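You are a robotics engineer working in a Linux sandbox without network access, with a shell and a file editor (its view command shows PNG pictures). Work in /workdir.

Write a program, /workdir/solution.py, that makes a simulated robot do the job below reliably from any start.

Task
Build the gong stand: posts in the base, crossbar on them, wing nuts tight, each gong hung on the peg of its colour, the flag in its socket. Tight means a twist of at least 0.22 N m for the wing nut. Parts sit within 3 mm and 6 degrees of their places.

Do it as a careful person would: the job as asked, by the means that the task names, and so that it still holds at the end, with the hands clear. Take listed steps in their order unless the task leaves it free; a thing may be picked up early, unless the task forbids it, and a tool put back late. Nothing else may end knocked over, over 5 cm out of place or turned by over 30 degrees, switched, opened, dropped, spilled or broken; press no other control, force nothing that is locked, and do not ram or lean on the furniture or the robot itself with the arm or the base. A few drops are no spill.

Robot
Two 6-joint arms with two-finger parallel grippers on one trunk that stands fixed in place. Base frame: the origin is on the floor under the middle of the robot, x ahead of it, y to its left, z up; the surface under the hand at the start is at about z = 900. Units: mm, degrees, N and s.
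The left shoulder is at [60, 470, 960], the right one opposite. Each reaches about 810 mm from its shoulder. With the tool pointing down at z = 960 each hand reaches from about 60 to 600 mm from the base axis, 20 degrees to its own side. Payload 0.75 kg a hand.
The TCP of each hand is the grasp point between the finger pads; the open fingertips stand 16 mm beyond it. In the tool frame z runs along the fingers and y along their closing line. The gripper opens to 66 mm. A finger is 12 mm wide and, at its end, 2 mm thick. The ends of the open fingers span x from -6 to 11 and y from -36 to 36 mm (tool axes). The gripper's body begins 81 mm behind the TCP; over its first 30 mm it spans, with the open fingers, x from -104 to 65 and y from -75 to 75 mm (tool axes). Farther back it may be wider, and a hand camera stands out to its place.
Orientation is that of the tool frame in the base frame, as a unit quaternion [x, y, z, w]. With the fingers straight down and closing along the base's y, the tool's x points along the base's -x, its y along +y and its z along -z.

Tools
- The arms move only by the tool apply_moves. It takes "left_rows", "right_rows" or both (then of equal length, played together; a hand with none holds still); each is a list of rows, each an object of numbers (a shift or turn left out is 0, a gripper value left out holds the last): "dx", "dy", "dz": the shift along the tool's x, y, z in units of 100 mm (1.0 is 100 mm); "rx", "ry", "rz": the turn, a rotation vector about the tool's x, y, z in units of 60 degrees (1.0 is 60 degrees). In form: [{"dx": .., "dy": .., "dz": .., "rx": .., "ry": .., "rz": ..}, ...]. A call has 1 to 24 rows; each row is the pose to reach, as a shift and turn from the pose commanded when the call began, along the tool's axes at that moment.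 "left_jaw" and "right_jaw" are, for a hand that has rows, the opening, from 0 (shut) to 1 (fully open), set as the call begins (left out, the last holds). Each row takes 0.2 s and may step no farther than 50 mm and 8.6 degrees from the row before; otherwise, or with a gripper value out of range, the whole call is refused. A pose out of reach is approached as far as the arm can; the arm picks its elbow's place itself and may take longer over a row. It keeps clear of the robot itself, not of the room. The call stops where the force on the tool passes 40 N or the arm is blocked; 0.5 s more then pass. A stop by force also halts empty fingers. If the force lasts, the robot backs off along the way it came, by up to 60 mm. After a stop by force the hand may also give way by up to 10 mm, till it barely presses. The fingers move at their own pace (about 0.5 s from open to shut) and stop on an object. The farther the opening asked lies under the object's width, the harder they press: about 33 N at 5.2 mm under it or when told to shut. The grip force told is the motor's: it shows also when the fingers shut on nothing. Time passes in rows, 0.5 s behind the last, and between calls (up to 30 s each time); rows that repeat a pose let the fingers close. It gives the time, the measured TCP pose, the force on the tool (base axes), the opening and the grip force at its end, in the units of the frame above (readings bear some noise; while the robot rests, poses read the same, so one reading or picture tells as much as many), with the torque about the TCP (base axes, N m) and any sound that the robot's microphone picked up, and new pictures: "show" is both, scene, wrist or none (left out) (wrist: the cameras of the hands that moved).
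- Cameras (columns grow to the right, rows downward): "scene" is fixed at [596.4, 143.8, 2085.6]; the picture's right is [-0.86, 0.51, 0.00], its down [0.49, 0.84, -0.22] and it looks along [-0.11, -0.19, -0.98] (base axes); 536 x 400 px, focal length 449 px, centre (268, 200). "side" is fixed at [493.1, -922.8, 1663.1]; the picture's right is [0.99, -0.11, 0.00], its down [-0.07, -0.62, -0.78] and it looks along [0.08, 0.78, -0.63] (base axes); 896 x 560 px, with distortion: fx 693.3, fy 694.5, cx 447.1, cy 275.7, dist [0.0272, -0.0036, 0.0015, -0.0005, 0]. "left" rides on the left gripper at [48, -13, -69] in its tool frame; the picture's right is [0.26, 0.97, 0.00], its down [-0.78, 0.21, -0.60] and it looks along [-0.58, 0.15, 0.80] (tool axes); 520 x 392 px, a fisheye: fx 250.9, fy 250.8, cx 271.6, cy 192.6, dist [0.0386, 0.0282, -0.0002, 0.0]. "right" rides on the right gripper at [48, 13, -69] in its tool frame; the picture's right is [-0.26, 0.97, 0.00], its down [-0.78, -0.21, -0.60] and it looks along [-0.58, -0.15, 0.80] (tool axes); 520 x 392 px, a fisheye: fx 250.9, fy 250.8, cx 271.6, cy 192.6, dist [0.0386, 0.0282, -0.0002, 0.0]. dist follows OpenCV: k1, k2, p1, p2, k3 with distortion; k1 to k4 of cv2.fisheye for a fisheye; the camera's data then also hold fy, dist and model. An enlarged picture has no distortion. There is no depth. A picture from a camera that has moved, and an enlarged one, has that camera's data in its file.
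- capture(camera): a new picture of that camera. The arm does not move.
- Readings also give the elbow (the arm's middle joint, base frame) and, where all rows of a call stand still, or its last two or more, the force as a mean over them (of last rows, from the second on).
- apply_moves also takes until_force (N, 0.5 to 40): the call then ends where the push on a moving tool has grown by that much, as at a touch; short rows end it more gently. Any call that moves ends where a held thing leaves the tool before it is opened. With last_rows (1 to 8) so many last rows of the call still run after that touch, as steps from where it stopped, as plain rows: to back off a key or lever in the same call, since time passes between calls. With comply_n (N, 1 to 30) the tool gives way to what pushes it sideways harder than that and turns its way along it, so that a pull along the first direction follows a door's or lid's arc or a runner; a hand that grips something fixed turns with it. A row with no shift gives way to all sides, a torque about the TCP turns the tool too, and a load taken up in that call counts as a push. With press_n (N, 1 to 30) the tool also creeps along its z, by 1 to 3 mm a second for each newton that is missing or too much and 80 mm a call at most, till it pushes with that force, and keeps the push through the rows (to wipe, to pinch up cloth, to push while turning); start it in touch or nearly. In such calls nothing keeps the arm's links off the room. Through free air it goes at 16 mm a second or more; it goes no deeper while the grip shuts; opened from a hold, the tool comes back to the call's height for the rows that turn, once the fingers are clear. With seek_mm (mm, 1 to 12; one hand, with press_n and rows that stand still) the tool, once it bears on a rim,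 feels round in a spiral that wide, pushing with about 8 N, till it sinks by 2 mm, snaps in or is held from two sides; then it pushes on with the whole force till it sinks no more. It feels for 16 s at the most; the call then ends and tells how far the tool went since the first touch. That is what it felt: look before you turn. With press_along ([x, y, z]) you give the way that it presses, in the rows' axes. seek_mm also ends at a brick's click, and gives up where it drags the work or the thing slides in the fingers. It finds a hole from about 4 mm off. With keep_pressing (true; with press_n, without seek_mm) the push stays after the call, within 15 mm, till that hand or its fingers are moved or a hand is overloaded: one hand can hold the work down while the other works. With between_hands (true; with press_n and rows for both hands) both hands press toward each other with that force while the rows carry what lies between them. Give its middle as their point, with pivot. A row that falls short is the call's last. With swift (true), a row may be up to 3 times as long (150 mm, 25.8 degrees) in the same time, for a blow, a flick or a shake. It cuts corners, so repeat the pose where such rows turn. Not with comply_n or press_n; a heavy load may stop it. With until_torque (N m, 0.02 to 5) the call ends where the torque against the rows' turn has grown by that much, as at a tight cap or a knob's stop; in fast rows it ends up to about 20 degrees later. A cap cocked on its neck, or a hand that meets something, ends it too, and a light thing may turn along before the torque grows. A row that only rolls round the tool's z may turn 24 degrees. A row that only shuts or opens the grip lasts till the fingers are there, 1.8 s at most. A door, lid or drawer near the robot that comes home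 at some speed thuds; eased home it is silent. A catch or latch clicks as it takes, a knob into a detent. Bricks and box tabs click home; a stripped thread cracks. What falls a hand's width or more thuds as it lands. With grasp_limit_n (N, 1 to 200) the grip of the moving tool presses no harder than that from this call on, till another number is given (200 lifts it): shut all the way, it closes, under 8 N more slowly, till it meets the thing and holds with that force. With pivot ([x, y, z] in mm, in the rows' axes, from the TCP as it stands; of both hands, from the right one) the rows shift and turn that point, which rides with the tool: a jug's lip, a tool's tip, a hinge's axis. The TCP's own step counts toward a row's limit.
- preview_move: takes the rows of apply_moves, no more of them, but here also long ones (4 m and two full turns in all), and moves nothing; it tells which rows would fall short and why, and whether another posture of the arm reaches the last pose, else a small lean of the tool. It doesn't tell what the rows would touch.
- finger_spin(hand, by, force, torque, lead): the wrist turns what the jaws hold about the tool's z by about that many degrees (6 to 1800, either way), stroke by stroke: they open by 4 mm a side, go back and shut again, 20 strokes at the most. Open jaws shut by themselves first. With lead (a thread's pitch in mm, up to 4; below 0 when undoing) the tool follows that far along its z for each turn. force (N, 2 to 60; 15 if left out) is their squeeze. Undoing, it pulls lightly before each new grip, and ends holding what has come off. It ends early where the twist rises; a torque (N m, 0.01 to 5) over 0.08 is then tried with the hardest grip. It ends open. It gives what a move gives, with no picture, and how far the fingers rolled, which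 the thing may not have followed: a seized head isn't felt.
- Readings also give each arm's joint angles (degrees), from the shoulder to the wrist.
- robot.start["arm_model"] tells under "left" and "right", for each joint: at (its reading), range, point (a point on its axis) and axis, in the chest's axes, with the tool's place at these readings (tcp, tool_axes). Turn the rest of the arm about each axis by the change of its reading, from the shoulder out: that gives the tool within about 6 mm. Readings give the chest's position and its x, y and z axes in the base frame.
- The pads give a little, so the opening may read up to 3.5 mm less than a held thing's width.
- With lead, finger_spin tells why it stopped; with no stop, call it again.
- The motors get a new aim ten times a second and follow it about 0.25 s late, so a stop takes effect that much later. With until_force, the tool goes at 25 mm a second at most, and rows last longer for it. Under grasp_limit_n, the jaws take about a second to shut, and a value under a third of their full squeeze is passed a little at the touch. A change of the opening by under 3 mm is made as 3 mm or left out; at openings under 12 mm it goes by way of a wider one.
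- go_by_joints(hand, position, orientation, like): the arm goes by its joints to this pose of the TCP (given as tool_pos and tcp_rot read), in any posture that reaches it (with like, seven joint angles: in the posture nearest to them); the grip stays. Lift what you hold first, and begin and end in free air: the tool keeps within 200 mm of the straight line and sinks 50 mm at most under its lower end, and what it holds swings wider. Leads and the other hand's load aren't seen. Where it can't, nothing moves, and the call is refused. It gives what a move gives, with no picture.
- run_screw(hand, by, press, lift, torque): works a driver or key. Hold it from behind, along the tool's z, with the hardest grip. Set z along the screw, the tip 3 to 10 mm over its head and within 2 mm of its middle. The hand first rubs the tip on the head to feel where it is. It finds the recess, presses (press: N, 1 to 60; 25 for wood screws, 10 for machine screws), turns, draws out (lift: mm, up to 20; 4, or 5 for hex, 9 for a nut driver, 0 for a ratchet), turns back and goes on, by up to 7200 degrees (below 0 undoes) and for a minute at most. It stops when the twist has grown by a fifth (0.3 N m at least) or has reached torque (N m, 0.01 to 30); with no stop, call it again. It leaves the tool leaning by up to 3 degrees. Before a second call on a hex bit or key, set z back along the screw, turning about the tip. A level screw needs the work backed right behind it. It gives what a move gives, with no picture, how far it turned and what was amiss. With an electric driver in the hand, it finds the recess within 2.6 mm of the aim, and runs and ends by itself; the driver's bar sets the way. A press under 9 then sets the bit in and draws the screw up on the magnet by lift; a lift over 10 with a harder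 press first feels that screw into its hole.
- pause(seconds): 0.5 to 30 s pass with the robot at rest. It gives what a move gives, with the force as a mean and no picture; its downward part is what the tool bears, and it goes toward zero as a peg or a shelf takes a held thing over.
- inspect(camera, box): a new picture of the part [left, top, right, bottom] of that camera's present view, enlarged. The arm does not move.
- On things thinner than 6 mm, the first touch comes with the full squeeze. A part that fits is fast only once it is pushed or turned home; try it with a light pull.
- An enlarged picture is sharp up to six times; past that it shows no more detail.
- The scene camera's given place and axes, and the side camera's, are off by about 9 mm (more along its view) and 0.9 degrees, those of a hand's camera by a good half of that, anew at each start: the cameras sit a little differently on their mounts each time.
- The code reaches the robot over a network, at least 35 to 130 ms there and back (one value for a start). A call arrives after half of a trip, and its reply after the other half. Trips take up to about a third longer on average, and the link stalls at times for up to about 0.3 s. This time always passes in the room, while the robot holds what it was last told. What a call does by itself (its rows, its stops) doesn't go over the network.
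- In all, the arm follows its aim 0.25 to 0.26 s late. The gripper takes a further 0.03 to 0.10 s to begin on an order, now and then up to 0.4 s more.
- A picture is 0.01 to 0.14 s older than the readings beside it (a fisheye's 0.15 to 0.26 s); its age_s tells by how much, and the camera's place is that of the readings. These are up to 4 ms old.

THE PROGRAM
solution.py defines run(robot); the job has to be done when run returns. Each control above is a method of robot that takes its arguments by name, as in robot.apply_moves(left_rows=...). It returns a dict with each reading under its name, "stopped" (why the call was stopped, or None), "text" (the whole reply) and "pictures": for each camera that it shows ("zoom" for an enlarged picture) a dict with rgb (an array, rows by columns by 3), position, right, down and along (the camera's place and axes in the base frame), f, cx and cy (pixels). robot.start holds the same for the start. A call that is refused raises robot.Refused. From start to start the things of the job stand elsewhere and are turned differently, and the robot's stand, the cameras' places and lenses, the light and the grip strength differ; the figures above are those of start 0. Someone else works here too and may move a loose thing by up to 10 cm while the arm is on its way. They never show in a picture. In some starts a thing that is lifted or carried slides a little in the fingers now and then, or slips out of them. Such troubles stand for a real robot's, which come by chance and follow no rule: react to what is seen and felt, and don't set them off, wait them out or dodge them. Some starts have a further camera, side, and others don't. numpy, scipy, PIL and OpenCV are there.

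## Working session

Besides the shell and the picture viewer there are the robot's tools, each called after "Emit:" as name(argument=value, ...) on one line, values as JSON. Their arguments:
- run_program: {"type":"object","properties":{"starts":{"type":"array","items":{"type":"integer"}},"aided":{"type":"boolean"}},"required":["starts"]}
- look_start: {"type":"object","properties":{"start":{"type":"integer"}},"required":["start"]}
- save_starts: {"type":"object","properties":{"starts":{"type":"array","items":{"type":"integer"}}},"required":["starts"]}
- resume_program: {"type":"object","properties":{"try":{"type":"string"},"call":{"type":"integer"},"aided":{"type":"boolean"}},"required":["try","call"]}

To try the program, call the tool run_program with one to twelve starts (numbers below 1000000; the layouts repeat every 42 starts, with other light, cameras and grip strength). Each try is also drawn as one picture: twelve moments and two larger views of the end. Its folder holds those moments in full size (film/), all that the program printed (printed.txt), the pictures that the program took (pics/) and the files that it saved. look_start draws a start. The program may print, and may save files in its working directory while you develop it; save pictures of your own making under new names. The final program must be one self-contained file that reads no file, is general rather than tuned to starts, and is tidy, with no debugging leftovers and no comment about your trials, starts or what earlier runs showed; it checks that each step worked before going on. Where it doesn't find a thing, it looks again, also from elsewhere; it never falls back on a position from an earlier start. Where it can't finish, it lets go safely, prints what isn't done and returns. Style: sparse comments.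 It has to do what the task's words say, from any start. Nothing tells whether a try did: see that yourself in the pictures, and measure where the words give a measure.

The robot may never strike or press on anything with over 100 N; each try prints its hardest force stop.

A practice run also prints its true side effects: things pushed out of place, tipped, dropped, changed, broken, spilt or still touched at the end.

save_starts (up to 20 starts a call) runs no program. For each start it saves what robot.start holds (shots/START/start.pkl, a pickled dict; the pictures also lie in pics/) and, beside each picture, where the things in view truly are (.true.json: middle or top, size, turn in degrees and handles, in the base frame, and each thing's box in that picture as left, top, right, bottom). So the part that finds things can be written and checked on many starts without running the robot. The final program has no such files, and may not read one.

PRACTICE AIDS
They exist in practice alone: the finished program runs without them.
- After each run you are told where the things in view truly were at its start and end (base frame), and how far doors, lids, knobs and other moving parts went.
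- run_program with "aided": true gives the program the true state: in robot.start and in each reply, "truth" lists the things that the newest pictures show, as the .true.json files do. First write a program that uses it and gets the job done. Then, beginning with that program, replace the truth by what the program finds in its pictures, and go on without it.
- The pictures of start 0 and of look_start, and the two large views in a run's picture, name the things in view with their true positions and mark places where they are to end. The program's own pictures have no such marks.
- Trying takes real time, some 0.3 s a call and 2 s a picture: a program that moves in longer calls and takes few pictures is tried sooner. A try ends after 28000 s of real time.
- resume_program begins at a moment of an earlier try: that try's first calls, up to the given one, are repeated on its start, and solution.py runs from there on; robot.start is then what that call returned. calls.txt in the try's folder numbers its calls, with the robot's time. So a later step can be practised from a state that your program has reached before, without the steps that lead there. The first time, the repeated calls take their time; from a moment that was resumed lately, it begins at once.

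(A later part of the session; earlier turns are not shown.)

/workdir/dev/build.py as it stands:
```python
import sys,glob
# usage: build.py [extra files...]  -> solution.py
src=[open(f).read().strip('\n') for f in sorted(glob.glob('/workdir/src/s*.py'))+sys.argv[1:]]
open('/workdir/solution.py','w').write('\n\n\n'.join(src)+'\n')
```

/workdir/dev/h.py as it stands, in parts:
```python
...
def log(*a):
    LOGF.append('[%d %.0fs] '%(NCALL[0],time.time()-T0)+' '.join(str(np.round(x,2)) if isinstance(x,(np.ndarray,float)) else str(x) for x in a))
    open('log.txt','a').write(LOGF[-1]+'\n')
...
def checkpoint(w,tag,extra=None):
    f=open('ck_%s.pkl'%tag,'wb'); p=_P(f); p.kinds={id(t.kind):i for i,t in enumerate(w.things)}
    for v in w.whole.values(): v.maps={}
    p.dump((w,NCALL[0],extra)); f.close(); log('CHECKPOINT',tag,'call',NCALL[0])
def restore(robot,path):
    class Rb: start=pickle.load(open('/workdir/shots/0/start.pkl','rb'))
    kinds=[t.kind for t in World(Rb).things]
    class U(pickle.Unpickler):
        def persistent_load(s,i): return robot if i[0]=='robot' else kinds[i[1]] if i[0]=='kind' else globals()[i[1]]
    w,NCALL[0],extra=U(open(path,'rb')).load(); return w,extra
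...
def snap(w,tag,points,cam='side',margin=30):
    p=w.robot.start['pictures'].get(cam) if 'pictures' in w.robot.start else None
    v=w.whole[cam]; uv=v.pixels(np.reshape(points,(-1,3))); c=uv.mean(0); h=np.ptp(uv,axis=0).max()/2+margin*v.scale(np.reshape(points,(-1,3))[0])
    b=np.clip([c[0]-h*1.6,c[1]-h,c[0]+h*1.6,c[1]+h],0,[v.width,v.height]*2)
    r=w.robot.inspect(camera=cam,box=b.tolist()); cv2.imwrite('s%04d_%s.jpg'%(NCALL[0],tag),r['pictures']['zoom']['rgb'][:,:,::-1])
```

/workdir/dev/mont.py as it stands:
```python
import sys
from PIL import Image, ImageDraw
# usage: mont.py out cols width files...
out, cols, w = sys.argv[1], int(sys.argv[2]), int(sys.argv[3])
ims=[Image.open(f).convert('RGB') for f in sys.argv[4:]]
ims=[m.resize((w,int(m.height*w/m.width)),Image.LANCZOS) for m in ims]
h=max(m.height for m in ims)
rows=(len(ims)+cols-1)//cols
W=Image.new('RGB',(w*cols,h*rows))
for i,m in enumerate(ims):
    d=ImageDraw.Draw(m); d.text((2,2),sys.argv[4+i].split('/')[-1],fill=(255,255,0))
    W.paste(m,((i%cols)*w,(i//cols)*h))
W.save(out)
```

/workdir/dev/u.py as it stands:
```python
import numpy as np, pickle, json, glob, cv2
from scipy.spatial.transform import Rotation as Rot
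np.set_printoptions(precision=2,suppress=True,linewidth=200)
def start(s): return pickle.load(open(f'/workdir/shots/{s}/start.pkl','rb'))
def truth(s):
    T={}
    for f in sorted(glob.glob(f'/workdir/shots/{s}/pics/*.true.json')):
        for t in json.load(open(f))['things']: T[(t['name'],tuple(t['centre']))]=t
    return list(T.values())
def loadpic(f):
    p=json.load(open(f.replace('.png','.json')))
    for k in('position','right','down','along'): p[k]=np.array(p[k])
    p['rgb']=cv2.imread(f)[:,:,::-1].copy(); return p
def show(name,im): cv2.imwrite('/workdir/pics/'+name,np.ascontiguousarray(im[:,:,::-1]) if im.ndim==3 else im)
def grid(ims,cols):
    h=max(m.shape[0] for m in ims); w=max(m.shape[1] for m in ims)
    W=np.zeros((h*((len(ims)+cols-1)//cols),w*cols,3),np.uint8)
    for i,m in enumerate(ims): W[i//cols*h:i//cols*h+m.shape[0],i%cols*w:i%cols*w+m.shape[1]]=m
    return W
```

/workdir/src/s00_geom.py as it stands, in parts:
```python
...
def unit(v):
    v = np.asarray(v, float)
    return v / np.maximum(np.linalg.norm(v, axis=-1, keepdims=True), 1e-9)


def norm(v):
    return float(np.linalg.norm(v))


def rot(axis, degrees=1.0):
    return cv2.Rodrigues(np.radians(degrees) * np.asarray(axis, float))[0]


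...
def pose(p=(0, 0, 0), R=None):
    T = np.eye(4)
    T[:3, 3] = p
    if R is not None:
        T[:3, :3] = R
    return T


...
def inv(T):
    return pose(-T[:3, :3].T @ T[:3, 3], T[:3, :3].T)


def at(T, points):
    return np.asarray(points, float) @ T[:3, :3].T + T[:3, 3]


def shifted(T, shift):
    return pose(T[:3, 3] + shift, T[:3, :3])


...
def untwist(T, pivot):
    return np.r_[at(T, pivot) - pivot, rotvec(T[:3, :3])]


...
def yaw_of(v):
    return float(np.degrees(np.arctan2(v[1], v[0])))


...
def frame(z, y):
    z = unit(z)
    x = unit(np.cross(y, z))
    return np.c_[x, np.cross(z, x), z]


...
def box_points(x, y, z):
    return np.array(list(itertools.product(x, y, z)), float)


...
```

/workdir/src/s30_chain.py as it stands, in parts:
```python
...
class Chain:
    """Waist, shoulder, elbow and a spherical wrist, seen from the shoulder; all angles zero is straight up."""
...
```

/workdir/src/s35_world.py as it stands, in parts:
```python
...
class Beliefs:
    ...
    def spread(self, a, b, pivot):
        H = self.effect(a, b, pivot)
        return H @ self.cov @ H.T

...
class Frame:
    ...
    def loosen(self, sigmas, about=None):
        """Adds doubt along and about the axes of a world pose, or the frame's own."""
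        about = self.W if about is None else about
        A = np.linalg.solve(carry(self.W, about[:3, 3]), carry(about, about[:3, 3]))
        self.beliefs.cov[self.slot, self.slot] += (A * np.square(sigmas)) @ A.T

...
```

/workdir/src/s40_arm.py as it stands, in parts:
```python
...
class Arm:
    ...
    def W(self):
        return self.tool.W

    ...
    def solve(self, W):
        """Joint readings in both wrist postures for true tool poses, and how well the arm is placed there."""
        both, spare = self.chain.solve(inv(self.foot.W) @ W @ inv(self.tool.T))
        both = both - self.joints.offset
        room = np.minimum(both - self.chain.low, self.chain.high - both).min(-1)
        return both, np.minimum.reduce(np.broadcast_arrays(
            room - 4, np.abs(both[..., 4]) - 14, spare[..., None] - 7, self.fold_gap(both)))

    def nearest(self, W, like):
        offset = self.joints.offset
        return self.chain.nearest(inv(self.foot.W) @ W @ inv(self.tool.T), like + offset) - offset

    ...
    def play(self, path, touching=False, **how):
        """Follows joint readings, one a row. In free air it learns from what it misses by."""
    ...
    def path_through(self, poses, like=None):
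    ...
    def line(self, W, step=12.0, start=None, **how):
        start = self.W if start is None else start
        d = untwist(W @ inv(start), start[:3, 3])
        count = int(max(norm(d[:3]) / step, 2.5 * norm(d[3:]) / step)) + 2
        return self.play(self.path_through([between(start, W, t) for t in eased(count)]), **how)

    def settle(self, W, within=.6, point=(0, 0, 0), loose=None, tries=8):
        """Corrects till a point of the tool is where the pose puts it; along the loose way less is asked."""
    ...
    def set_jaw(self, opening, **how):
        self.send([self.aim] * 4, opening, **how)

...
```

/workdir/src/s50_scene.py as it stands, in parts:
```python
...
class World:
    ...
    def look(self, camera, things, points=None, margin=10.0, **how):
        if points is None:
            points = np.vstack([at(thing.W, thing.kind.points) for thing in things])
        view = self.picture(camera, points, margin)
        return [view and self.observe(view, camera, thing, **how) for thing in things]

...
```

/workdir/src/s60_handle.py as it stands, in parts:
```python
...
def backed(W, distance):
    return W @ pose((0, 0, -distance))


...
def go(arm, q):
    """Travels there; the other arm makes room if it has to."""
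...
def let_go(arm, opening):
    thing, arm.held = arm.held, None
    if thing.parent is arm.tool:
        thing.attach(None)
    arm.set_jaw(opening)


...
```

```bash
cd /workdir/runs/012_start0; cat log.txt; ls; cat calls.txt | cut -c1-150 | head -80
```

```text
[7 9s]   fit scene base q 0.93 sup 267 [-4.2  3.7 -3.1  1.   0.2 -0.5] sd [17.8 17.7 14.9  1.2  1.2  2.2]
[8 10s]   fit scene crossbar q 0.83 sup 409 [-0.7 -1.2 -2.9 -0.5  0.7 -0.2] sd [3.6 3.9 3.1 1.1 1.1 2.2]
[9 10s]   fit scene gong_holder q 0.82 sup 117 [-0.8 -0.9 -1.  -2.   0.7 -0.1] sd [4.5 3.2 3.9 1.1 1.1 2.2]
[10 11s]   fit scene post_holder q 0.88 sup 112 [ 0.2 -0.9 -3.4  0.   0.5  0.2] sd [4.  3.  2.4 1.  1.1 2.1]
[11 12s]   fit scene wing_nut q 0.79 sup 63 [ 0.1 -0.5 -0.2 -2.6 -0.6  0.8] sd [3.3 3.  2.1 7.3 2.1 3.8]
[12 12s]   fit scene wing_nut q 0.73 sup 58 [ 0.   0.4 -0.2  1.8 -1.1  0.7] sd [3.  2.9 2.  5.  5.7 3.8]
[14 15s]   fit left fingers q 0.94 sup 60 [ 5.1  0.2  1.5  0.2 -0.3 -0.1] sd [6.9 6.4 6.5 0.5 0.5 0.5]
[15 16s]   fit left base q 0.89 sup 170 [ 6.2 -1.5 -5.1  1.4 -3.  -0.7] sd [29.7 19.3 29.2  3.4  3.9  3.3]
[15 16s]   fit left crossbar q 0.78 sup 151 [-1.3  1.4 -0.3  0.2 -0.2  0.2] sd [2.  2.1 2.8 1.1 1.3 1.1]
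[15 16s]   fit left gong_holder q 0.91 sup 128 [-1.   0.4  0.4 -0.2  0.1 -0. ] sd [1.6 1.5 2.  1.  1.1 1. ]
[15 16s]   fit left post_holder q 0.85 sup 15 [ 0.  -0.   0.4 -0.1 -0.  -0. ] sd [1.3 1.3 1.7 1.  1.1 1. ]
[18 22s]   fit left fingers q 0.92 sup 58 [-0.  -0.1  0.   0.  -0.  -0.1] sd [0.5 0.6 0.6 0.4 0.4 0.3]
[19 23s]   fit left base q 0.87 sup 242 [-3.5 -3.4 -1.6  0.   0.6 -0.7] sd [9.7 6.  6.4 1.4 1.2 1.6]
[19 23s]   fit left crossbar q 0.78 sup 167 [-0.1  0.2 -0.3  0.1  0.  -0.1] sd [1.2 1.2 1.5 1.  1.1 1. ]
[19 23s]   fit left gong_holder q 0.83 sup 18 [-0.3 -0.5 -0.1 -0.1  0.2  0.1] sd [1.2 1.1 1.4 1.  1.  1. ]
[19 23s]   fit left post_holder q 0.84 sup 17 [ 0.1  0.1 -0.2 -0.1  0.   0. ] sd [1.3 1.2 1.6 1.  1.  1. ]
[22 29s]   fit left gong_holder q 0.96 sup 83 [-1.3 -1.3 -2.6 -0.1  0.3 -0.4] sd [2.9 1.9 2.2 1.1 1.3 1.1]
[25 34s]   fit left base q 0.89 sup 195 [-1.2 -1.3 -0.7 -0.   0.3 -0.3] sd [3.1 1.5 2.  1.  1.1 1. ]
[25 34s]   fit left crossbar q 0.77 sup 84 [ 0.1  0.4 -0.4  0.2 -0.2 -0.2] sd [1.2 1.2 1.3 1.  1.  1. ]
[25 34s]   fit left gong_holder q 0.86 sup 68 [-0.6  0.6  0.1  0.1  0.3 -0. ] sd [1.1 1.1 1.2 1.  1.  1. ]
[25 34s]   fit left post_holder q 0.86 sup 15 [-0.1 -0.  -0.2 -0.   0.1  0.1] sd [1.2 1.3 1.2 1.  1.  1. ]
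[29 42s]   fit left base q 0.86 sup 118 [-0.7  0.1  0.  -0.3 -1.5 -0.3] sd [1.6 1.4 1.5 1.  1.1 1. ]
[29 43s]   fit left crossbar q 0.84 sup 256 [ 0.8 -0.7 -0.4 -0.  -0.1  0.2] sd [1.1 1.2 1.4 1.  1.  1. ]
[29 43s]   fit left gong_holder q 0.91 sup 63 [ 0.2 -0.1  0.2 -0.  -0.3 -0. ] sd [1.1 1.1 1.2 1.  1.  1. ]
[33 51s]   fit left base q 0.94 sup 102 [-0.4 -1.7 -0.9 -0.1  0.2  0.2] sd [1.3 1.6 1.4 1.  1.  1. ]
[33 51s]   fit left crossbar q 0.91 sup 45 [-0.6 -0.1 -0.2 -0.1  0.2  0.2] sd [1.1 1.2 1.2 1.  1.  1. ]
[33 51s]   fit left gong_holder q 0.95 sup 72 [-0.5  0.1 -0.2  0.1 -0.1  0.1] sd [1.1 1.1 1.2 1.  1.  1. ]
[35 56s] left offset [ 0.7  -0.19  0.09 -2.8   2.26 -0.42] foot [ 8.17  2.58  0.27  0.01 -0.02  0.25] bias [-0.04  0.11  0.09  0.01  0.09  0.07]
[37 58s]   fit right fingers q 0.80 sup 51 [ 4.9  1.7 -0.6 -0.2 -0.  -0. ] sd [6.7 6.3 6.7 0.5 0.5 0.5]
[38 59s]   fit right base q 0.88 sup 172 [-13.3   8.4  -3.3  -0.2  -1.1   3.7] sd [30.8 20.5 26.1  3.4  3.7  3.6]
[38 59s]   fit right crossbar q 0.84 sup 129 [-0.5  0.2 -0.1  0.1 -0.3  0.1] sd [1.7 2.1 2.9 1.1 1.3 1.1]
[38 59s]   fit right gong_holder q 0.97 sup 24 [-0.3  0.2  0.4  0.1 -0.1  0.1] sd [1.6 1.7 1.8 1.  1.1 1. ]
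[38 59s]   fit right post_holder q 0.94 sup 51 [ 0.  -0.2  0.1 -0.1 -0.3 -0.2] sd [1.4 1.7 1.9 1.  1.1 1. ]
[40 62s]   fit right fingers q 0.83 sup 53 [ 0.   0.  -0.  -0.  -0.  -0.1] sd [0.6 0.5 0.6 0.4 0.3 0.4]
[41 63s]   fit right base q 0.92 sup 208 [ 4.  -6.3 -1.  -0.1  0.5 -0.3] sd [8.2 9.3 9.3 1.7 1.3 1.4]
[41 63s]   fit right crossbar q 0.85 sup 210 [-0.9  0.4  0.4 -0.   0.1  0. ] sd [1.3 1.3 1.6 1.  1.1 1. ]
[44 68s]   fit right base q 0.87 sup 89 [-0.4 -0.4 -0.6 -0.1  0.9 -0.1] sd [2.3 1.9 2.4 1.1 1.3 1.1]
[44 68s]   fit right crossbar q 0.72 sup 19 [ 0.3  0.3 -0.1 -0.  -0.  -0.2] sd [1.1 1.2 1.5 1.1 1.1 1.1]
[44 68s]   fit right post_holder q 0.92 sup 60 [-0.1 -0.4  0.2 -0.2  0.  -0.2] sd [1.2 1.1 1.5 1.1 1.1 1. ]
[48 75s]   fit right base q 0.84 sup 112 [-0.2  1.7 -1.4  0.4  0.5 -0.2] sd [1.5 1.6 1.4 1.1 1.1 1. ]
[48 75s]   fit right crossbar q 0.84 sup 167 [-0.2  0.4  0.1  0.  -0.2  0. ] sd [1.1 1.2 1.3 1.1 1.  1. ]
[48 75s]   fit right post_holder q 0.87 sup 26 [ 0.3 -0.  -0.  -0.2  0.1  0.1] sd [1.1 1.1 1.2 1.  1.  1. ]
[51 80s]   fit right base q 0.90 sup 220 [-0.5  0.6  2.8  0.1 -0.1  0.1] sd [1.5 1.4 1.4 1.  1.1 1. ]
[51 80s]   fit right crossbar q 0.73 sup 160 [ 0.8 -0.3  0.8 -0.1 -0.3  0.3] sd [1.1 1.1 1.3 1.  1.  1. ]
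[51 80s]   fit right gong_holder q 0.94 sup 28 [-0.3  0.   0.  -0.  -0.2 -0. ] sd [1.2 1.1 1.4 1.  1.  1. ]
[54 86s]   fit right base q 0.90 sup 121 [-1.4  1.2  0.2  0.2  0.4  0. ] sd [1.8 2.  1.2 1.1 1.1 1. ]
[54 86s]   fit right crossbar q 0.86 sup 235 [ 0.3  0.3 -0.8 -0.3 -0.3 -0.3] sd [1.  1.2 1.2 1.  1.  1. ]
[54 86s]   fit right post_holder q 0.85 sup 32 [ 0.1 -0.2  0.1 -0.2 -0.1  0.1] sd [1.1 1.1 1.3 1.  1.  1. ]
[56 91s] right offset [ 0.08  0.42 -0.26 -0.02 -1.07  3.68] foot [-4.6  -1.09  0.51  0.   -0.3   0.03] bias [-0.15  0.08  0.16  0.02  0.04 -0.12]
[56 91s] base [458.97 -83.69 917.07] -94.46
[56 91s] crossbar [346.91 -88.75 913.71] -81.28
[56 91s] flag [ 468.7  -439.59  942.2 ] -70.87
[56 91s] gong holder [410.71 225.42 907.97] -69.35
[56 91s] post holder [ 447.39 -378.18  911.99] -70.87
[56 91s] post [ 431.01 -330.94  973.99] -70.87
[56 91s] post [ 447.4  -378.17  973.99] -70.87
[56 91s] wing nut [ 362.62 -395.54  908.51] -78.24
[56 91s] wing nut [ 331.1  -283.53  908.46] 41.67
[56 91s] white gong [375.15 212.02 942.47] -69.35
[56 91s] yellow gong [466.72 184.54 940.47] -69.35
[56 91s] orange gong [425.82 293.09 938.48] -69.35
[56 91s] red gong [354.7  266.3  936.48] -69.35
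[56 91s] green gong [446.27 238.82 934.97] -69.35
[56 91s] blue gong [395.6  157.75 933.47] -69.35
[56 91s] CHECKPOINT cal call 56
[60 97s]   fit right wing_nut q 0.77 sup 65 [ 0.7 -0.9 -0.4 -0.8  3.  -0.2] sd [2.1 2.2 2.2 3.4 3.5 3.3]
[62 98s]   fit right wing_nut q 0.75 sup 68 [ 0.2 -0.2 -0.4 -0.   1.5  0.1] sd [1.1 1.1 1.2 1.7 1.8 1.3]
[68 104s]   fit right wing_nut q 0.81 sup 73 [-0.3  0.5  0.4 -1.2 -0.7 -2.1] sd [1.2 1.3 1.4 2.7 2.6 2.3]
[68 104s] width 34.3 grip [[ 0.02 -1.    0.01 -0.17]
 [-0.01 -0.01 -1.    9.1 ]
 [ 1.    0.02 -0.01 14.3 ]
 [ 0.    0.    0.    1.  ]]
[69 105s] CHECKPOINT held call 69
calls.txt
ck_cal.pkl
ck_held.pkl
f0007_scene_base.jpg
f0008_scene_crossbar.jpg
f0009_scene_gong_holder.jpg
f0010_scene_post_holder.jpg
f0011_scene_wing_nut.jpg
f0012_scene_wing_nut.jpg
f0014_left_fingers.jpg
f0015_left_base.jpg
f0015_left_crossbar.jpg
f0015_left_gong_holder.jpg
f0015_left_post_holder.jpg
f0018_left_fingers.jpg
f0019_left_base.jpg
f0019_left_crossbar.jpg
f0019_left_gong_holder.jpg
f0019_left_post_holder.jpg
f0022_left_gong_holder.jpg
f0025_left_base.jpg
f0025_left_crossbar.jpg
f0025_left_gong_holder.jpg
f0025_left_post_holder.jpg
f0029_left_base.jpg
f0029_left_crossbar.jpg
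f0029_left_gong_holder.jpg
f0033_left_base.jpg
f0033_left_crossbar.jpg
f0033_left_gong_holder.jpg
f0037_right_fingers.jpg
f0038_right_base.jpg
f0038_right_crossbar.jpg
f0038_right_gong_holder.jpg
f0038_right_post_holder.jpg
f0040_right_fingers.jpg
f0041_right_base.jpg
f0041_right_crossbar.jpg
f0044_right_base.jpg
f0044_right_crossbar.jpg
f0044_right_post_holder.jpg
f0048_right_base.jpg
f0048_right_crossbar.jpg
f0048_right_post_holder.jpg
f0051_right_base.jpg
f0051_right_crossbar.jpg
f0051_right_gong_holder.jpg
f0054_right_base.jpg
f0054_right_crossbar.jpg
f0054_right_post_holder.jpg
f0060_right_wing_nut.jpg
f0062_right_wing_nut.jpg
f0068_right_wing_nut.jpg
film
film.png
log.txt
pics
printed.txt
s0069_held.jpg
solution.py
1 1.3 s go_by_joints
2 2.2 s go_by_joints
3 7.7 s apply_moves
4 9.9 s apply_moves
5 15.3 s apply_moves
6 17.5 s apply_moves
7 17.6 s inspect
8 17.9 s inspect
9 18.4 s inspect
10 18.6 s inspect
11 18.9 s inspect
12 19.3 s inspect
13 23.4 s apply_moves
14 23.4 s capture
15 23.6 s capture
16 29.9 s apply_moves
17 33.3 s apply_moves
18 33.4 s capture
19 33.7 s capture
20 39.8 s apply_moves
21 45.0 s apply_moves
22 45.1 s capture
23 50.8 s apply_moves
24 52.6 s apply_moves
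25 52.7 s capture
26 58.8 s apply_moves
27 64.2 s apply_moves
28 65.6 s apply_moves
29 65.7 s capture
30 71.7 s apply_moves
31 77.1 s apply_moves
32 80.5 s apply_moves
33 80.6 s capture
34 86.4 s apply_moves
35 91.2 s apply_moves
36 94.1 s apply_moves
37 94.2 s capture
38 94.3 s capture
39 99.0 s apply_moves
40 99.1 s capture
41 99.4 s capture
42 105.3 s apply_moves
43 106.5 s apply_moves
44 106.6 s capture
45 112.5 s apply_moves
46 117.9 s apply_moves
47 119.7 s apply_moves
48 119.8 s capture
49 125.8 s apply_moves
50 127.8 s apply_moves
51 127.8 s capture
52 134.0 s apply_moves
53 138.6 s apply_moves
54 138.7 s capture
55 144.5 s apply_moves
56 149.9 s apply_moves
57 151.8 s apply_moves
58 157.2 s apply_moves
59 159.0 s apply_moves
60 159.1 s inspect
61 160.4 s apply_moves
62 160.5 s inspect
63 162.5 s apply_moves
64 163.5 s apply_moves
65 164.5 s apply_moves
66 166.1 s apply_moves
67 168.1 s apply_moves
68 168.2 s inspect
69 168.7 s inspect
```

View /workdir/runs/012_start0/film.png

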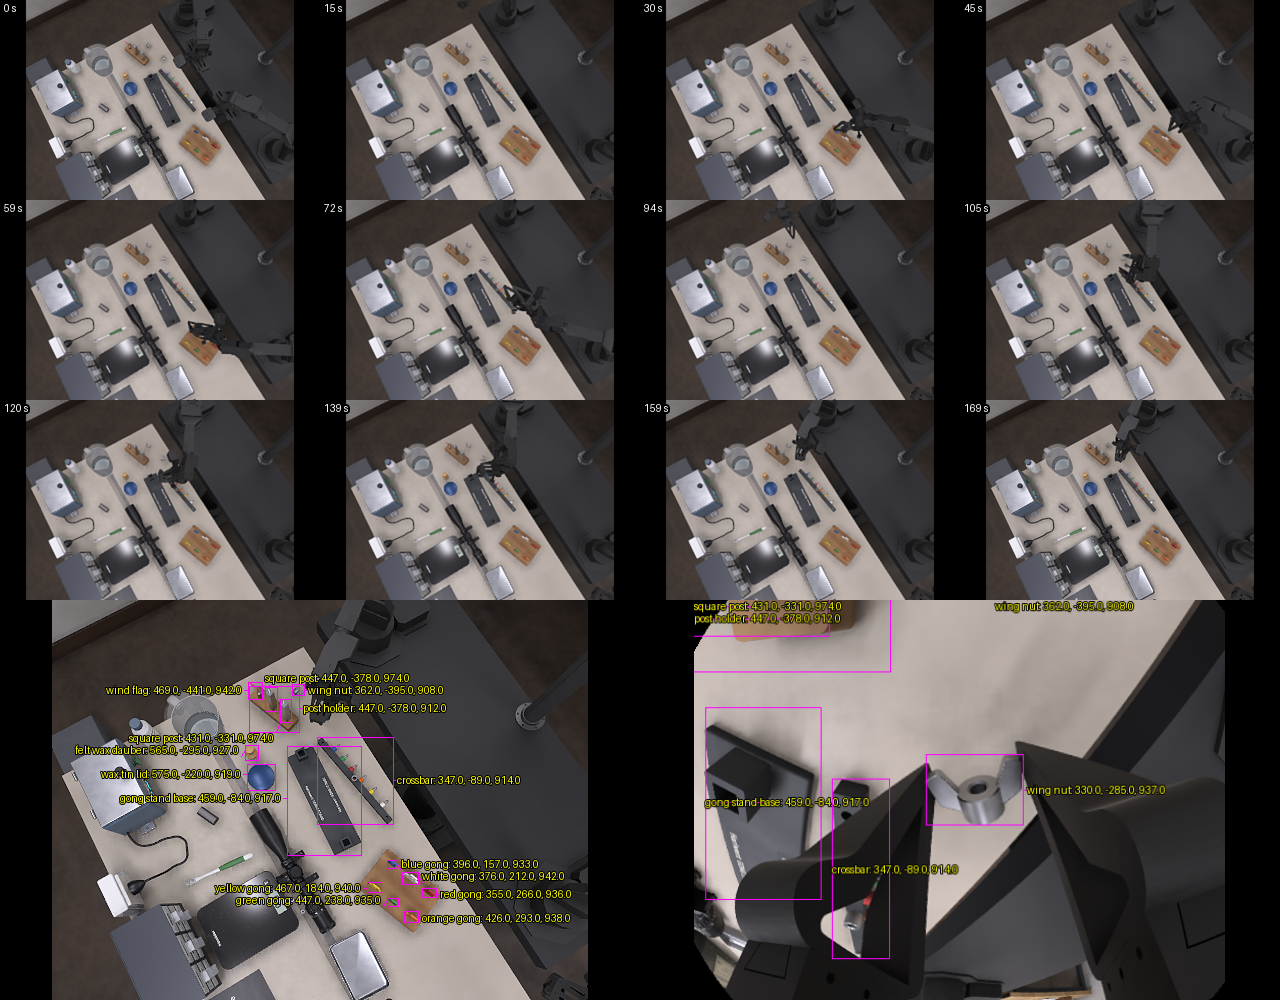

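```bash
cd /workdir/dev; cat > e2.py <<'EOF'
def tool_for(arm, W): return W @ inv(arm.held.W) @ arm.W
def tr(name):
    return [(t['centre'],t['yaw']) for t in TRUTH.get('last',[]) if name in t['name']]
@guarded
def run(robot):
    w,h=restore(robot,'/workdir/runs/012_start0/ck_held.pkl')
    arm=h.arm; nut=arm.held; post=w.posts[0]
    local=inv(post.W)@h.W
    goal=lambda up: shifted(post.W@local, up*Z)
    log('hold',h.q,h.W@h.grip.T)
    go(arm,arm.nearest(tool_for(arm,goal(16)),h.q))
    for up in (16,6):
        arm.line(tool_for(arm,goal(up)))
        pts=at(goal(0),box_points((-15,15),(-15,15),(-35,30)))
        log(w.look(arm.name,[nut,post],pts,5))
        log('rel',untwist(inv(post.W)@nut.W,0*Z),'sd',np.sqrt(np.diag(w.beliefs.spread(nut,post,nut.W[:3,3]))))
    p=(inv(arm.W)@nut.W)[:3,3]
    arm.settle(tool_for(arm,goal(4)),.5,p,Z)
    log('rel',untwist(inv(post.W)@nut.W,0*Z)); checkpoint(w,'over',h)
    for up in (2,0,-2,-4,-6):
        arm.line(tool_for(arm,goal(up)),6,touching=True)
        log(up,'rel',untwist(inv(post.W)@nut.W,0*Z),arm.wrench)
    log(w.look(arm.name,[nut,post],pts,5))
    log('rel',untwist(inv(post.W)@nut.W,0*Z))
    snap(w,'on',nut.centre)
    checkpoint(w,'on',h)
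    let_go(arm,50); arm.line(backed(arm.W,20))
    nut.loosen((1,1,2,5,5,5)); log(w.look(arm.name,[nut,post],pts,5))
    log('rel',untwist(inv(post.W)@nut.W,0*Z))
    snap(w,'free',nut.centre)
    checkpoint(w,'free',h)
EOF
python3 build.py h.py e2.py
```

```text
(no output)
```

Emit:
resume_program(try="012_start0", call=69, aided=true)

```text
start 0: the program ran to its end; ended at 196 s after 23 calls; force stops 0; side effects: none; picture: runs/013_start0/film.png
truly, at the start (base frame, mm): gong stand base middle [459.0, -84.0, 917.0], turned -94.0 degrees; square post middle [431.0, -331.0, 974.0], turned -71.0 degrees; square post middle [447.0, -378.0, 974.0], turned -71.0 degrees; white gong middle [376.0, 212.0, 942.0], turned -69.0 degrees; yellow gong middle [467.0, 184.0, 940.0], turned -69.0 degrees; orange gong middle [426.0, 293.0, 938.0], turned -69.0 degrees; red gong middle [355.0, 266.0, 936.0], turned -69.0 degrees; green gong middle [447.0, 238.0, 935.0], turned -69.0 degrees; blue gong middle [396.0, 157.0, 933.0], turned -69.0 degrees; crossbar middle [347.0, -89.0, 914.0], turned -81.0 degrees; wind flag middle [469.0, -441.0, 942.0], turned -71.0 degrees; wing nut middle [362.0, -395.0, 908.0], turned -79.0 degrees; wing nut middle [331.0, -284.0, 908.0], turned 41.0 degrees; slotted gong holder middle [411.0, 225.0, 908.0], turned -69.0 degrees; post holder middle [447.0, -378.0, 912.0], turned -71.0 degrees; wax tin lid middle [575.0, -220.0, 919.0], turned -90.0 degrees
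truly, at the end (base frame, mm): gong stand base middle [459.0, -84.0, 917.0], turned -94.0 degrees; square post middle [432.0, -331.0, 974.0], turned -71.0 degrees; square post middle [447.0, -378.0, 974.0], turned -71.0 degrees; white gong middle [376.0, 212.0, 942.0], turned -69.0 degrees; yellow gong middle [467.0, 184.0, 940.0], turned -69.0 degrees; orange gong middle [426.0, 293.0, 938.0], turned -69.0 degrees; red gong middle [355.0, 266.0, 936.0], turned -69.0 degrees; green gong middle [447.0, 238.0, 935.0], turned -69.0 degrees; blue gong middle [396.0, 157.0, 933.0], turned -69.0 degrees; crossbar middle [347.0, -89.0, 914.0], turned -81.0 degrees; wind flag middle [469.0, -441.0, 942.0], turned -71.0 degrees; wing nut middle [362.0, -395.0, 908.0], turned -79.0 degrees; wing nut middle [432.0, -331.0, 1048.0], turned 65.0 degrees; post holder middle [447.0, -378.0, 912.0], turned -71.0 degrees; felt wax dauber middle [565.0, -295.0, 927.0], turned -90.0 degrees; wax tin lid middle [575.0, -220.0, 919.0], turned -90.0 degrees
truly, parts that move: top store unit drawer slides from 0 (shut) to 475 (open) mm: 0 at the start, 0 to 0 on the way, 0 at the end
calls 92 real 111
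```

```bash
cd /workdir/runs/013_start0; cat log.txt; python3 ../../dev/mont.py /workdir/pics/m.png 3 420 f*post.jpg f0090*nut.jpg s0*.jpg 2>&1 | tail -1; ls *.jpg
```

```text
[69 85s] hold [ 50.54  13.34 118.46 -98.88  79.94 -52.38] [[   0.02   -0.43    0.9   422.75]
 [   0.02   -0.9    -0.43 -327.11]
 [   1.      0.02   -0.01 1055.3 ]
 [   0.      0.      0.      1.  ]]
[73 94s]   fit right wing_nut q 0.78 sup 70 [-0.1  0.2  0.5  0.1  2.3 -0.8] sd [1.2 1.  1.1 1.6 1.8 2. ]
[73 94s]   fit right post q 0.84 sup 100 [-0.4  1.   1.2  0.2  1.2 -0. ] sd [2.2 2.2 1.3 1.4 1.4 2.1]
[73 94s] [True, True]
[73 94s] rel [  2.03  -2.07 148.95  -0.17   1.7  134.57] sd [0.77 0.33 0.66 0.83 1.03 1.61]
[75 96s]   fit right wing_nut q 0.78 sup 70 [-0.1  0.1  0.3  0.   1.2 -0.6] sd [1.1 1.  1.1 1.4 1.5 1.8]
[75 96s]   fit right post q 0.85 sup 81 [-0.2  0.3  0.9  0.4  1.   0.1] sd [1.2 1.  1.2 1.1 1.1 1.6]
[75 96s] [True, True]
[75 96s] rel [  0.45  -0.14 142.69   0.13   0.75 134.48] sd [0.68 0.29 0.62 0.71 0.89 1.4 ]
[81 101s] rel [ -0.12   0.   141.17   0.05  -0.34 134.91]
[81 101s] CHECKPOINT over call 81
[82 102s] 2 rel [ -0.7    0.47 139.44   0.65  -0.53 134.92] [ 0.1  -1.4   0.2  -0.02  0.06  0.02]
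[83 103s] 0 rel [  0.13  -0.18 136.7    0.28  -0.25 134.91] [-0.2   0.8   0.6   0.    0.    0.02]
[84 104s] -2 rel [ -0.11  -0.33 134.76   0.19  -0.13 134.97] [-0.7   0.4   1.5  -0.02  0.05 -0.02]
[85 105s] -4 rel [ -0.37   0.29 133.05  -0.01  -0.09 134.96] [-1.   -0.3   1.3  -0.05  0.15 -0.02]
[86 106s] -6 rel [ -0.14   0.08 133.07   0.15  -0.42 134.99] [-0.1  -0.4   2.1  -0.03  0.08  0.  ]
[87 107s]   fit right wing_nut q 0.76 sup 68 [-0.3  0.2  0.2  0.4  1.7 -0.8] sd [1.1 1.  1.1 1.3 1.4 1.7]
[87 107s]   fit right post q 0.81 sup 66 [0.1 0.2 0.9 0.3 0.8 0.1] sd [1.2 1.1 1.3 1.  1.1 1.4]
[87 107s] [True, True]
[87 107s] rel [ -0.3   -0.42 132.62   0.25   0.08 134.74]
[88 108s] CHECKPOINT on call 88
[91 110s]   fit right wing_nut q 0.65 sup 56 [ 1.  -1.  -0.4  0.6 -1.1  2.5] sd [2.1 2.  2.7 6.2 6.3 6.3]
[91 110s]   fit right post q 0.86 sup 67 [-0.7 -0.1  0.9 -0.1 -0.5 -0.2] sd [1.2 1.1 1.2 1.  1.1 1.3]
[91 110s] [True, True]
[91 110s] rel [  0.31   0.2  132.34   0.88  -0.52 136.36]
[92 111s] CHECKPOINT free call 92
FileNotFoundError: [Errno 2] No such file or directory: 'f0090*nut.jpg'
f0073_right_post.jpg
f0073_right_wing_nut.jpg
f0075_right_post.jpg
f0075_right_wing_nut.jpg
f0087_right_post.jpg
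f0087_right_wing_nut.jpg
f0091_right_post.jpg
f0091_right_wing_nut.jpg
s0088_on.jpg
s0092_free.jpg
```

```bash
cd /workdir/runs/013_start0; python3 ../../dev/mont.py /workdir/pics/m.png 3 480 f0075*post.jpg f0087*nut.jpg f0091*nut.jpg f0091*post.jpg s0*.jpg
```

```text
(no output)
```

View /workdir/pics/m.png

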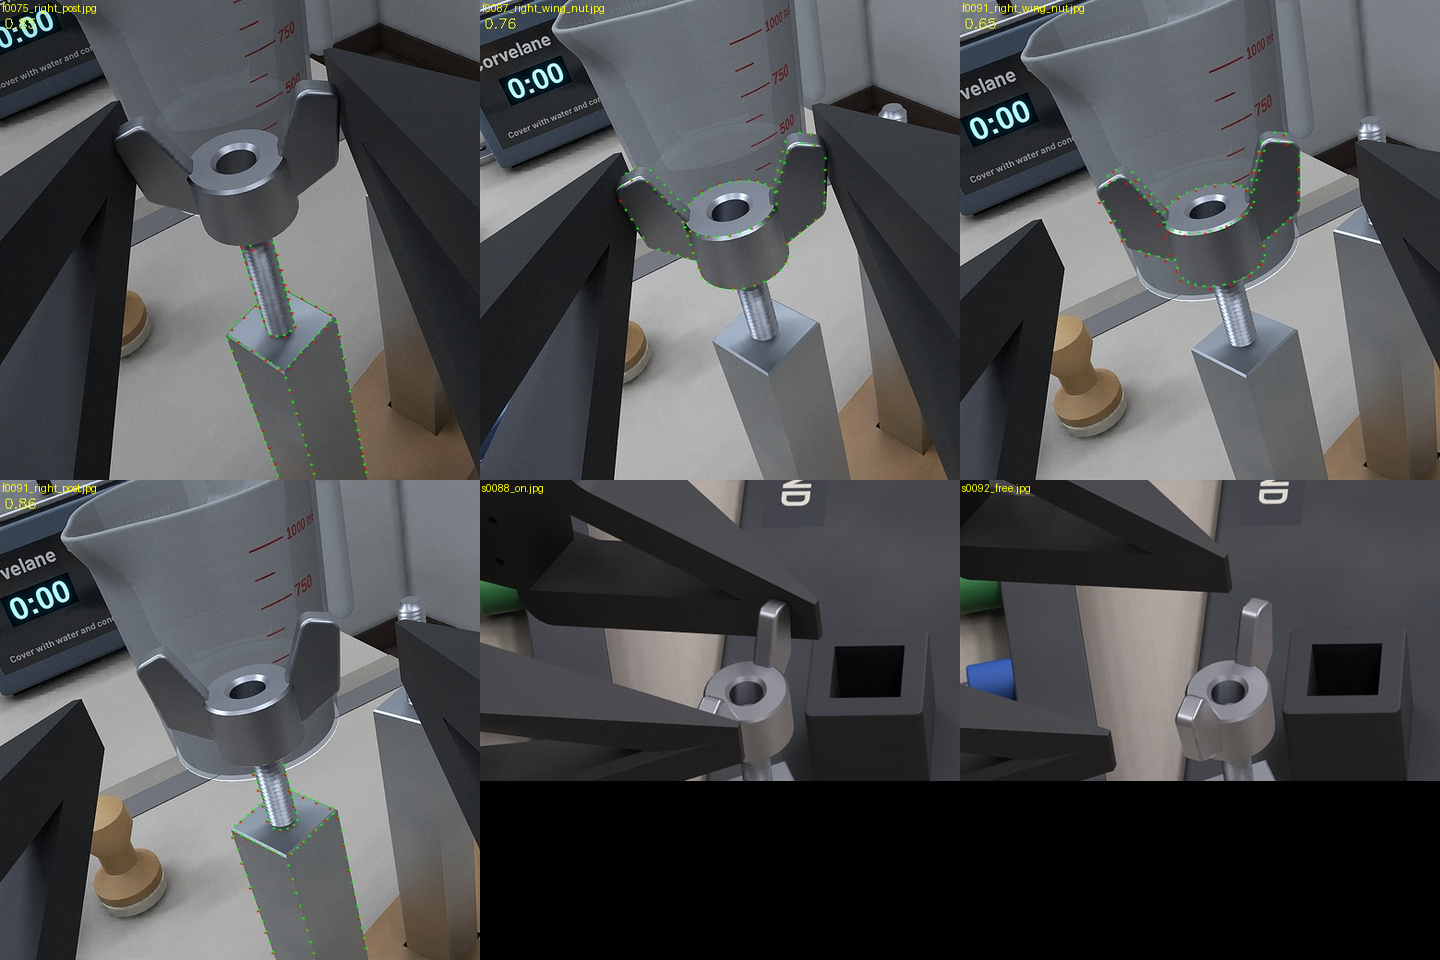

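```bash
cd /workdir/dev; cat > a20.py <<'EOF'
from lib import *
st=start(0); ch=Chain(st['arm_model']['left']); print('limits',ch.low,ch.high)
for s in range(30):
    T=truth(s); b=[t for t in T if t['name']=='gong stand base'][0]
    st=start(s); cp=np.array(st['chest position'])
    out=[]
    for x in (-135,135):
        p=np.array(b['centre'],float)+rot(Z,b['yaw'])@(x,0,0); p[2]=900+8+126+8
        best=(99,)
        for side in (1,-1):
            sh=cp+(60,470*side,0); d=p-sh; h=unit(d*(1,1,0))
            for tilt in range(0,90):
                w=p-(199.7+16)*(h*np.sin(np.radians(tilt))-Z*np.cos(np.radians(tilt)))
                if norm(w-sh)<605.9-7: best=min(best,(tilt,side,round(norm(d[:2])))); break
        out.append(best)
    print(s,b['centre'][:2],b['yaw'],cp.round(),out)
EOF
python3 a20.py
```

```text
limits [-175.01  -92.78   -9.2  -174.96 -105.04 -175.05] [174.99  81.22 166.8  175.04 125.96 174.95]
0 [459.0, -84.0] -94.0 [ -0.  -0. 960.] [(17, 1, 585), (0, -1, 464)]
1 [411.0, -41.0] -95.0 [  0.  -0. 960.] [(1, 1, 523), (0, -1, 449)]
2 [553.0, 12.0] -89.0 [ -0.   0. 960.] [(17, 1, 588), (22, -1, 605)]
3 [517.0, -34.0] -91.0 [  0.  -0. 960.] [(18, 1, 589), (7, -1, 545)]
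4 [553.0, 44.0] -81.0 [  0.   0. 960.] [(10, 1, 555), (30, -1, 640)]
5 [508.0, -78.0] 91.0 [  0.  -0. 960.] [(0, -1, 519), (22, 1, 607)]
6 [565.0, 10.0] -90.0 [ -0.  -0. 960.] [(20, 1, 600), (23, -1, 612)]
7 [541.0, 8.0] -93.0 [ -0.   0. 960.] [(17, 1, 588), (17, -1, 585)]
8 [424.0, -53.0] -88.0 [ -0.  -0. 960.] [(3, 1, 529), (0, -1, 464)]
9 [510.0, -7.0] -90.0 [ -0.   0. 960.] [(12, 1, 565), (10, -1, 557)]
10 [390.0, -102.0] -87.0 [ -0.   0. 960.] [(7, 1, 544), (0, -1, 410)]
11 [473.0, 51.0] -87.0 [  0.   0. 960.] [(0, 1, 495), (13, -1, 570)]
12 [443.0, 14.0] -89.0 [ -0.  -0. 960.] [(0, 1, 498), (1, -1, 520)]
13 [454.0, -89.0] -90.0 [ -0.  -0. 960.] [(15, 1, 579), (0, -1, 465)]
14 [563.0, 13.0] -90.0 [ -0.  -0. 960.] [(20, 1, 597), (23, -1, 612)]
15 [454.0, -10.0] -92.0 [ -0.  -0. 960.] [(3, 1, 527), (0, -1, 507)]
16 [527.0, 22.0] -92.0 [  0.   0. 960.] [(12, 1, 566), (17, -1, 584)]
17 [530.0, -99.0] -89.0 [ -0.   0. 960.] [(29, 1, 638), (3, -1, 528)]
18 [476.0, -17.0] 89.0 [  0.   0. 960.] [(1, -1, 522), (7, 1, 547)]
19 [521.0, -100.0] -86.0 [  0.  -0. 960.] [(27, 1, 627), (2, -1, 526)]
20 [408.0, 18.0] -98.0 [  0.   0. 960.] [(0, 1, 486), (0, -1, 484)]
21 [475.0, 51.0] -93.0 [  0.   0. 960.] [(0, 1, 509), (11, -1, 562)]
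22 [452.0, 17.0] -88.0 [ -0.  -0. 960.] [(0, 1, 501), (3, -1, 530)]
23 [503.0, 23.0] -97.0 [  0.  -0. 960.] [(10, 1, 556), (10, -1, 558)]
24 [526.0, -98.0] -88.0 [ -0.  -0. 960.] [(28, 1, 633), (2, -1, 527)]
25 [498.0, -81.0] -95.0 [ -0.  -0. 960.] [(23, 1, 613), (0, -1, 497)]
26 [444.0, -59.0] -84.0 [  0.  -0. 960.] [(6, 1, 541), (0, -1, 485)]
27 [521.0, -43.0] -88.0 [ -0.   0. 960.] [(19, 1, 593), (8, -1, 550)]
28 [393.0, -39.0] -86.0 [  0.   0. 960.] [(0, 1, 495), (0, -1, 453)]
29 [552.0, -85.0] -81.0 [  0.   0. 960.] [(28, 1, 632), (14, -1, 571)]
```

```bash
cd /workdir/dev; cat >> h.py <<'EOF'
def tr(name):
    return [(t['centre'],t['yaw']) for t in TRUTH.get('last',[]) if name in t['name']]
EOF
cat > e3.py <<'EOF'
def fork(arm,nut,tilt,roll,z0=9,up=0):
    c=at(nut.W,z0*Z); h=unit((c-arm.stand[:3,3])*(1,1,0))
    R=rot(np.cross(h,Z),tilt)@frame(-Z,np.cross(Z,h))@rot(Z,roll)
    return pose(c+up*Z-R@(4.2,0,16),R)
@guarded
def run(robot):
    w,h=restore(robot,'/workdir/runs/013_start0/ck_free.pkl')
    arm=h.arm; nut=w.nuts[1]; post=w.posts[0]
    arm.line(backed(arm.W,25))
    arm.set_jaw(0)
    def see():
        pts=at(nut.W,box_points((-15,15),(-15,15),(-25,25)))
        r=w.look(arm.name,[nut,post],pts,5); log(r,'rel',untwist(inv(post.W)@nut.W,0*Z),tr('nut'))
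    W=fork(arm,nut,25,0,14,25)
    both,m=arm.solve(W); log(both,m)
    go(arm,both[np.abs(both[:,3]).argmin()])
    see()
    ph=yaw_of(nut.W[:3,0])+60
    for k in range(3):
        W=fork(arm,nut,25,0,14)
        P=lambda a,up=0: shifted(W,rot(Z,a)@(14,0,0)+up*Z)
        arm.line(P(ph,25)); arm.settle(P(ph,25),1); arm.line(P(ph))
        arm.play(arm.path_through([P(ph-a) for a in range(15,2*360+40,15)]),touching=True)
        log(arm.wrench)
        arm.line(P(ph-2*360-30,25)); arm.line(shifted(W,25*Z))
        nut.loosen((.3,.3,3,1,1,20)); see()
        ph=yaw_of(nut.W[:3,0])+60
        snap(w,'stir',nut.centre)
    checkpoint(w,'stirred',h)
EOF
python3 build.py h.py e3.py
```

```text
(no output)
```

Emit:
resume_program(try="013_start0", call=92, aided=true)

```text
start 0: the program ran to its end; ended at 275 s after 45 calls; force stops 0; side effects: none; picture: runs/014_start0/film.png
truly, at the start (base frame, mm): gong stand base middle [459.0, -84.0, 917.0], turned -94.0 degrees; square post middle [431.0, -331.0, 974.0], turned -71.0 degrees; square post middle [447.0, -378.0, 974.0], turned -71.0 degrees; white gong middle [376.0, 212.0, 942.0], turned -69.0 degrees; yellow gong middle [467.0, 184.0, 940.0], turned -69.0 degrees; orange gong middle [426.0, 293.0, 938.0], turned -69.0 degrees; red gong middle [355.0, 266.0, 936.0], turned -69.0 degrees; green gong middle [447.0, 238.0, 935.0], turned -69.0 degrees; blue gong middle [396.0, 157.0, 933.0], turned -69.0 degrees; crossbar middle [347.0, -89.0, 914.0], turned -81.0 degrees; wind flag middle [469.0, -441.0, 942.0], turned -71.0 degrees; wing nut middle [362.0, -395.0, 908.0], turned -79.0 degrees; wing nut middle [331.0, -284.0, 908.0], turned 41.0 degrees; slotted gong holder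 middle [411.0, 225.0, 908.0], turned -69.0 degrees; post holder middle [447.0, -378.0, 912.0], turned -71.0 degrees; wax tin lid middle [575.0, -220.0, 919.0], turned -90.0 degrees
truly, at the end (base frame, mm): gong stand base middle [459.0, -84.0, 917.0], turned -94.0 degrees; square post middle [439.0, -335.0, 975.0], turned -71.0 degrees; square post middle [447.0, -378.0, 974.0], turned -71.0 degrees; white gong middle [376.0, 212.0, 942.0], turned -69.0 degrees; yellow gong middle [467.0, 184.0, 940.0], turned -69.0 degrees; orange gong middle [426.0, 293.0, 938.0], turned -69.0 degrees; red gong middle [355.0, 266.0, 936.0], turned -69.0 degrees; green gong middle [447.0, 238.0, 935.0], turned -69.0 degrees; blue gong middle [396.0, 157.0, 933.0], turned -69.0 degrees; crossbar middle [347.0, -89.0, 914.0], turned -81.0 degrees; wind flag middle [469.0, -441.0, 942.0], turned -71.0 degrees; wing nut middle [362.0, -395.0, 908.0], turned -79.0 degrees; wing nut middle [448.0, -341.0, 1048.0], turned 65.0 degrees; post holder middle [447.0, -378.0, 912.0], turned -71.0 degrees; felt wax dauber middle [565.0, -295.0, 927.0], turned -90.0 degrees; wax tin lid middle [575.0, -220.0, 919.0], turned -90.0 degrees
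calls 137 real 79
```

```bash
cd /workdir/runs/014_start0; cat log.txt; python3 ../../dev/mont.py /workdir/pics/m.png 4 360 f*nut.jpg s0*.jpg
```

```text
[94 25s] [[  20.15    2.49   86.26    0.3    67.41   -3.97]
 [  20.15    2.49   86.26 -179.7   -65.22  176.03]] [53.41 -8.67]
[97 31s]   fit right wing_nut q 0.70 sup 62 [ 0.5 -0.7 -1.   1.  -0.1 -0.3] sd [1.6 1.5 1.4 1.9 2.2 3.4]
[97 31s]   fit right post q 0.90 sup 57 [ 0.3 -0.5  0.2 -0.1 -0.2  0.1] sd [1.2 1.1 1.2 1.1 1.1 1.3]
[97 31s] [True, True] rel [ -0.03  -0.12 132.54   0.94  -0.73 135.52] [([362.0, -395.0, 908.0], -79.0), ([432.0, -331.0, 1048.0], 65.0)]
[103 42s] [-1.7  -0.6   0.5   0.02 -0.01  0.01]
[106 44s]   fit right wing_nut q 0.25 sup 21 [-0.1  1.   0.6 -0.5  0.8 -0.1] sd [ 1.3  1.4  3.9  1.9  2.1 24.5]
[106 44s]   fit right post q 0.14 sup 9 [ 0.  -2.9 -0.1 -0.6  0.  -0.3] sd [1.2 1.2 1.2 1.  1.1 1.2]
[106 44s] [False, False] rel [ -0.03  -0.12 132.54   0.94  -0.73 135.52] [([362.0, -395.0, 908.0], -79.0), ([446.0, -342.0, 1048.0], 65.0)]
[118 59s] [-1.7  -0.1  -0.8   0.01 -0.02 -0.02]
[121 61s]   fit right wing_nut q 0.29 sup 25 [ 0.2  0.5  1.  -1.  -0.9  1.8] sd [ 1.5  1.6  5.4  2.3  2.4 34.7]
[121 61s]   fit right post q 0.11 sup 7 [ 0.5 -2.2  0.1  0.8  0.1 -0.3] sd [1.3 1.3 1.3 1.1 1.1 1.3]
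[121 61s] [False, False] rel [ -0.03  -0.12 132.54   0.94  -0.73 135.52] [([362.0, -395.0, 908.0], -79.0), ([446.0, -342.0, 1048.0], 65.0)]
[133 75s] [-1.8  -1.3  -0.7   0.    0.02 -0.01]
[136 77s]   fit right wing_nut q 0.27 sup 22 [-0.   0.2  1.1  1.1 -1.9  3.6] sd [ 1.6  1.8  6.5  2.6  2.7 42.5]
[136 77s]   fit right post q 0.13 sup 8 [ 0.4 -2.8 -0.2 -0.7 -0.   0.1] sd [1.4 1.3 1.3 1.1 1.1 1.3]
[136 77s] [False, False] rel [ -0.03  -0.12 132.54   0.94  -0.73 135.52] [([362.0, -395.0, 908.0], -79.0), ([448.0, -341.0, 1048.0], 65.0)]
[137 79s] CHECKPOINT stirred call 137
```

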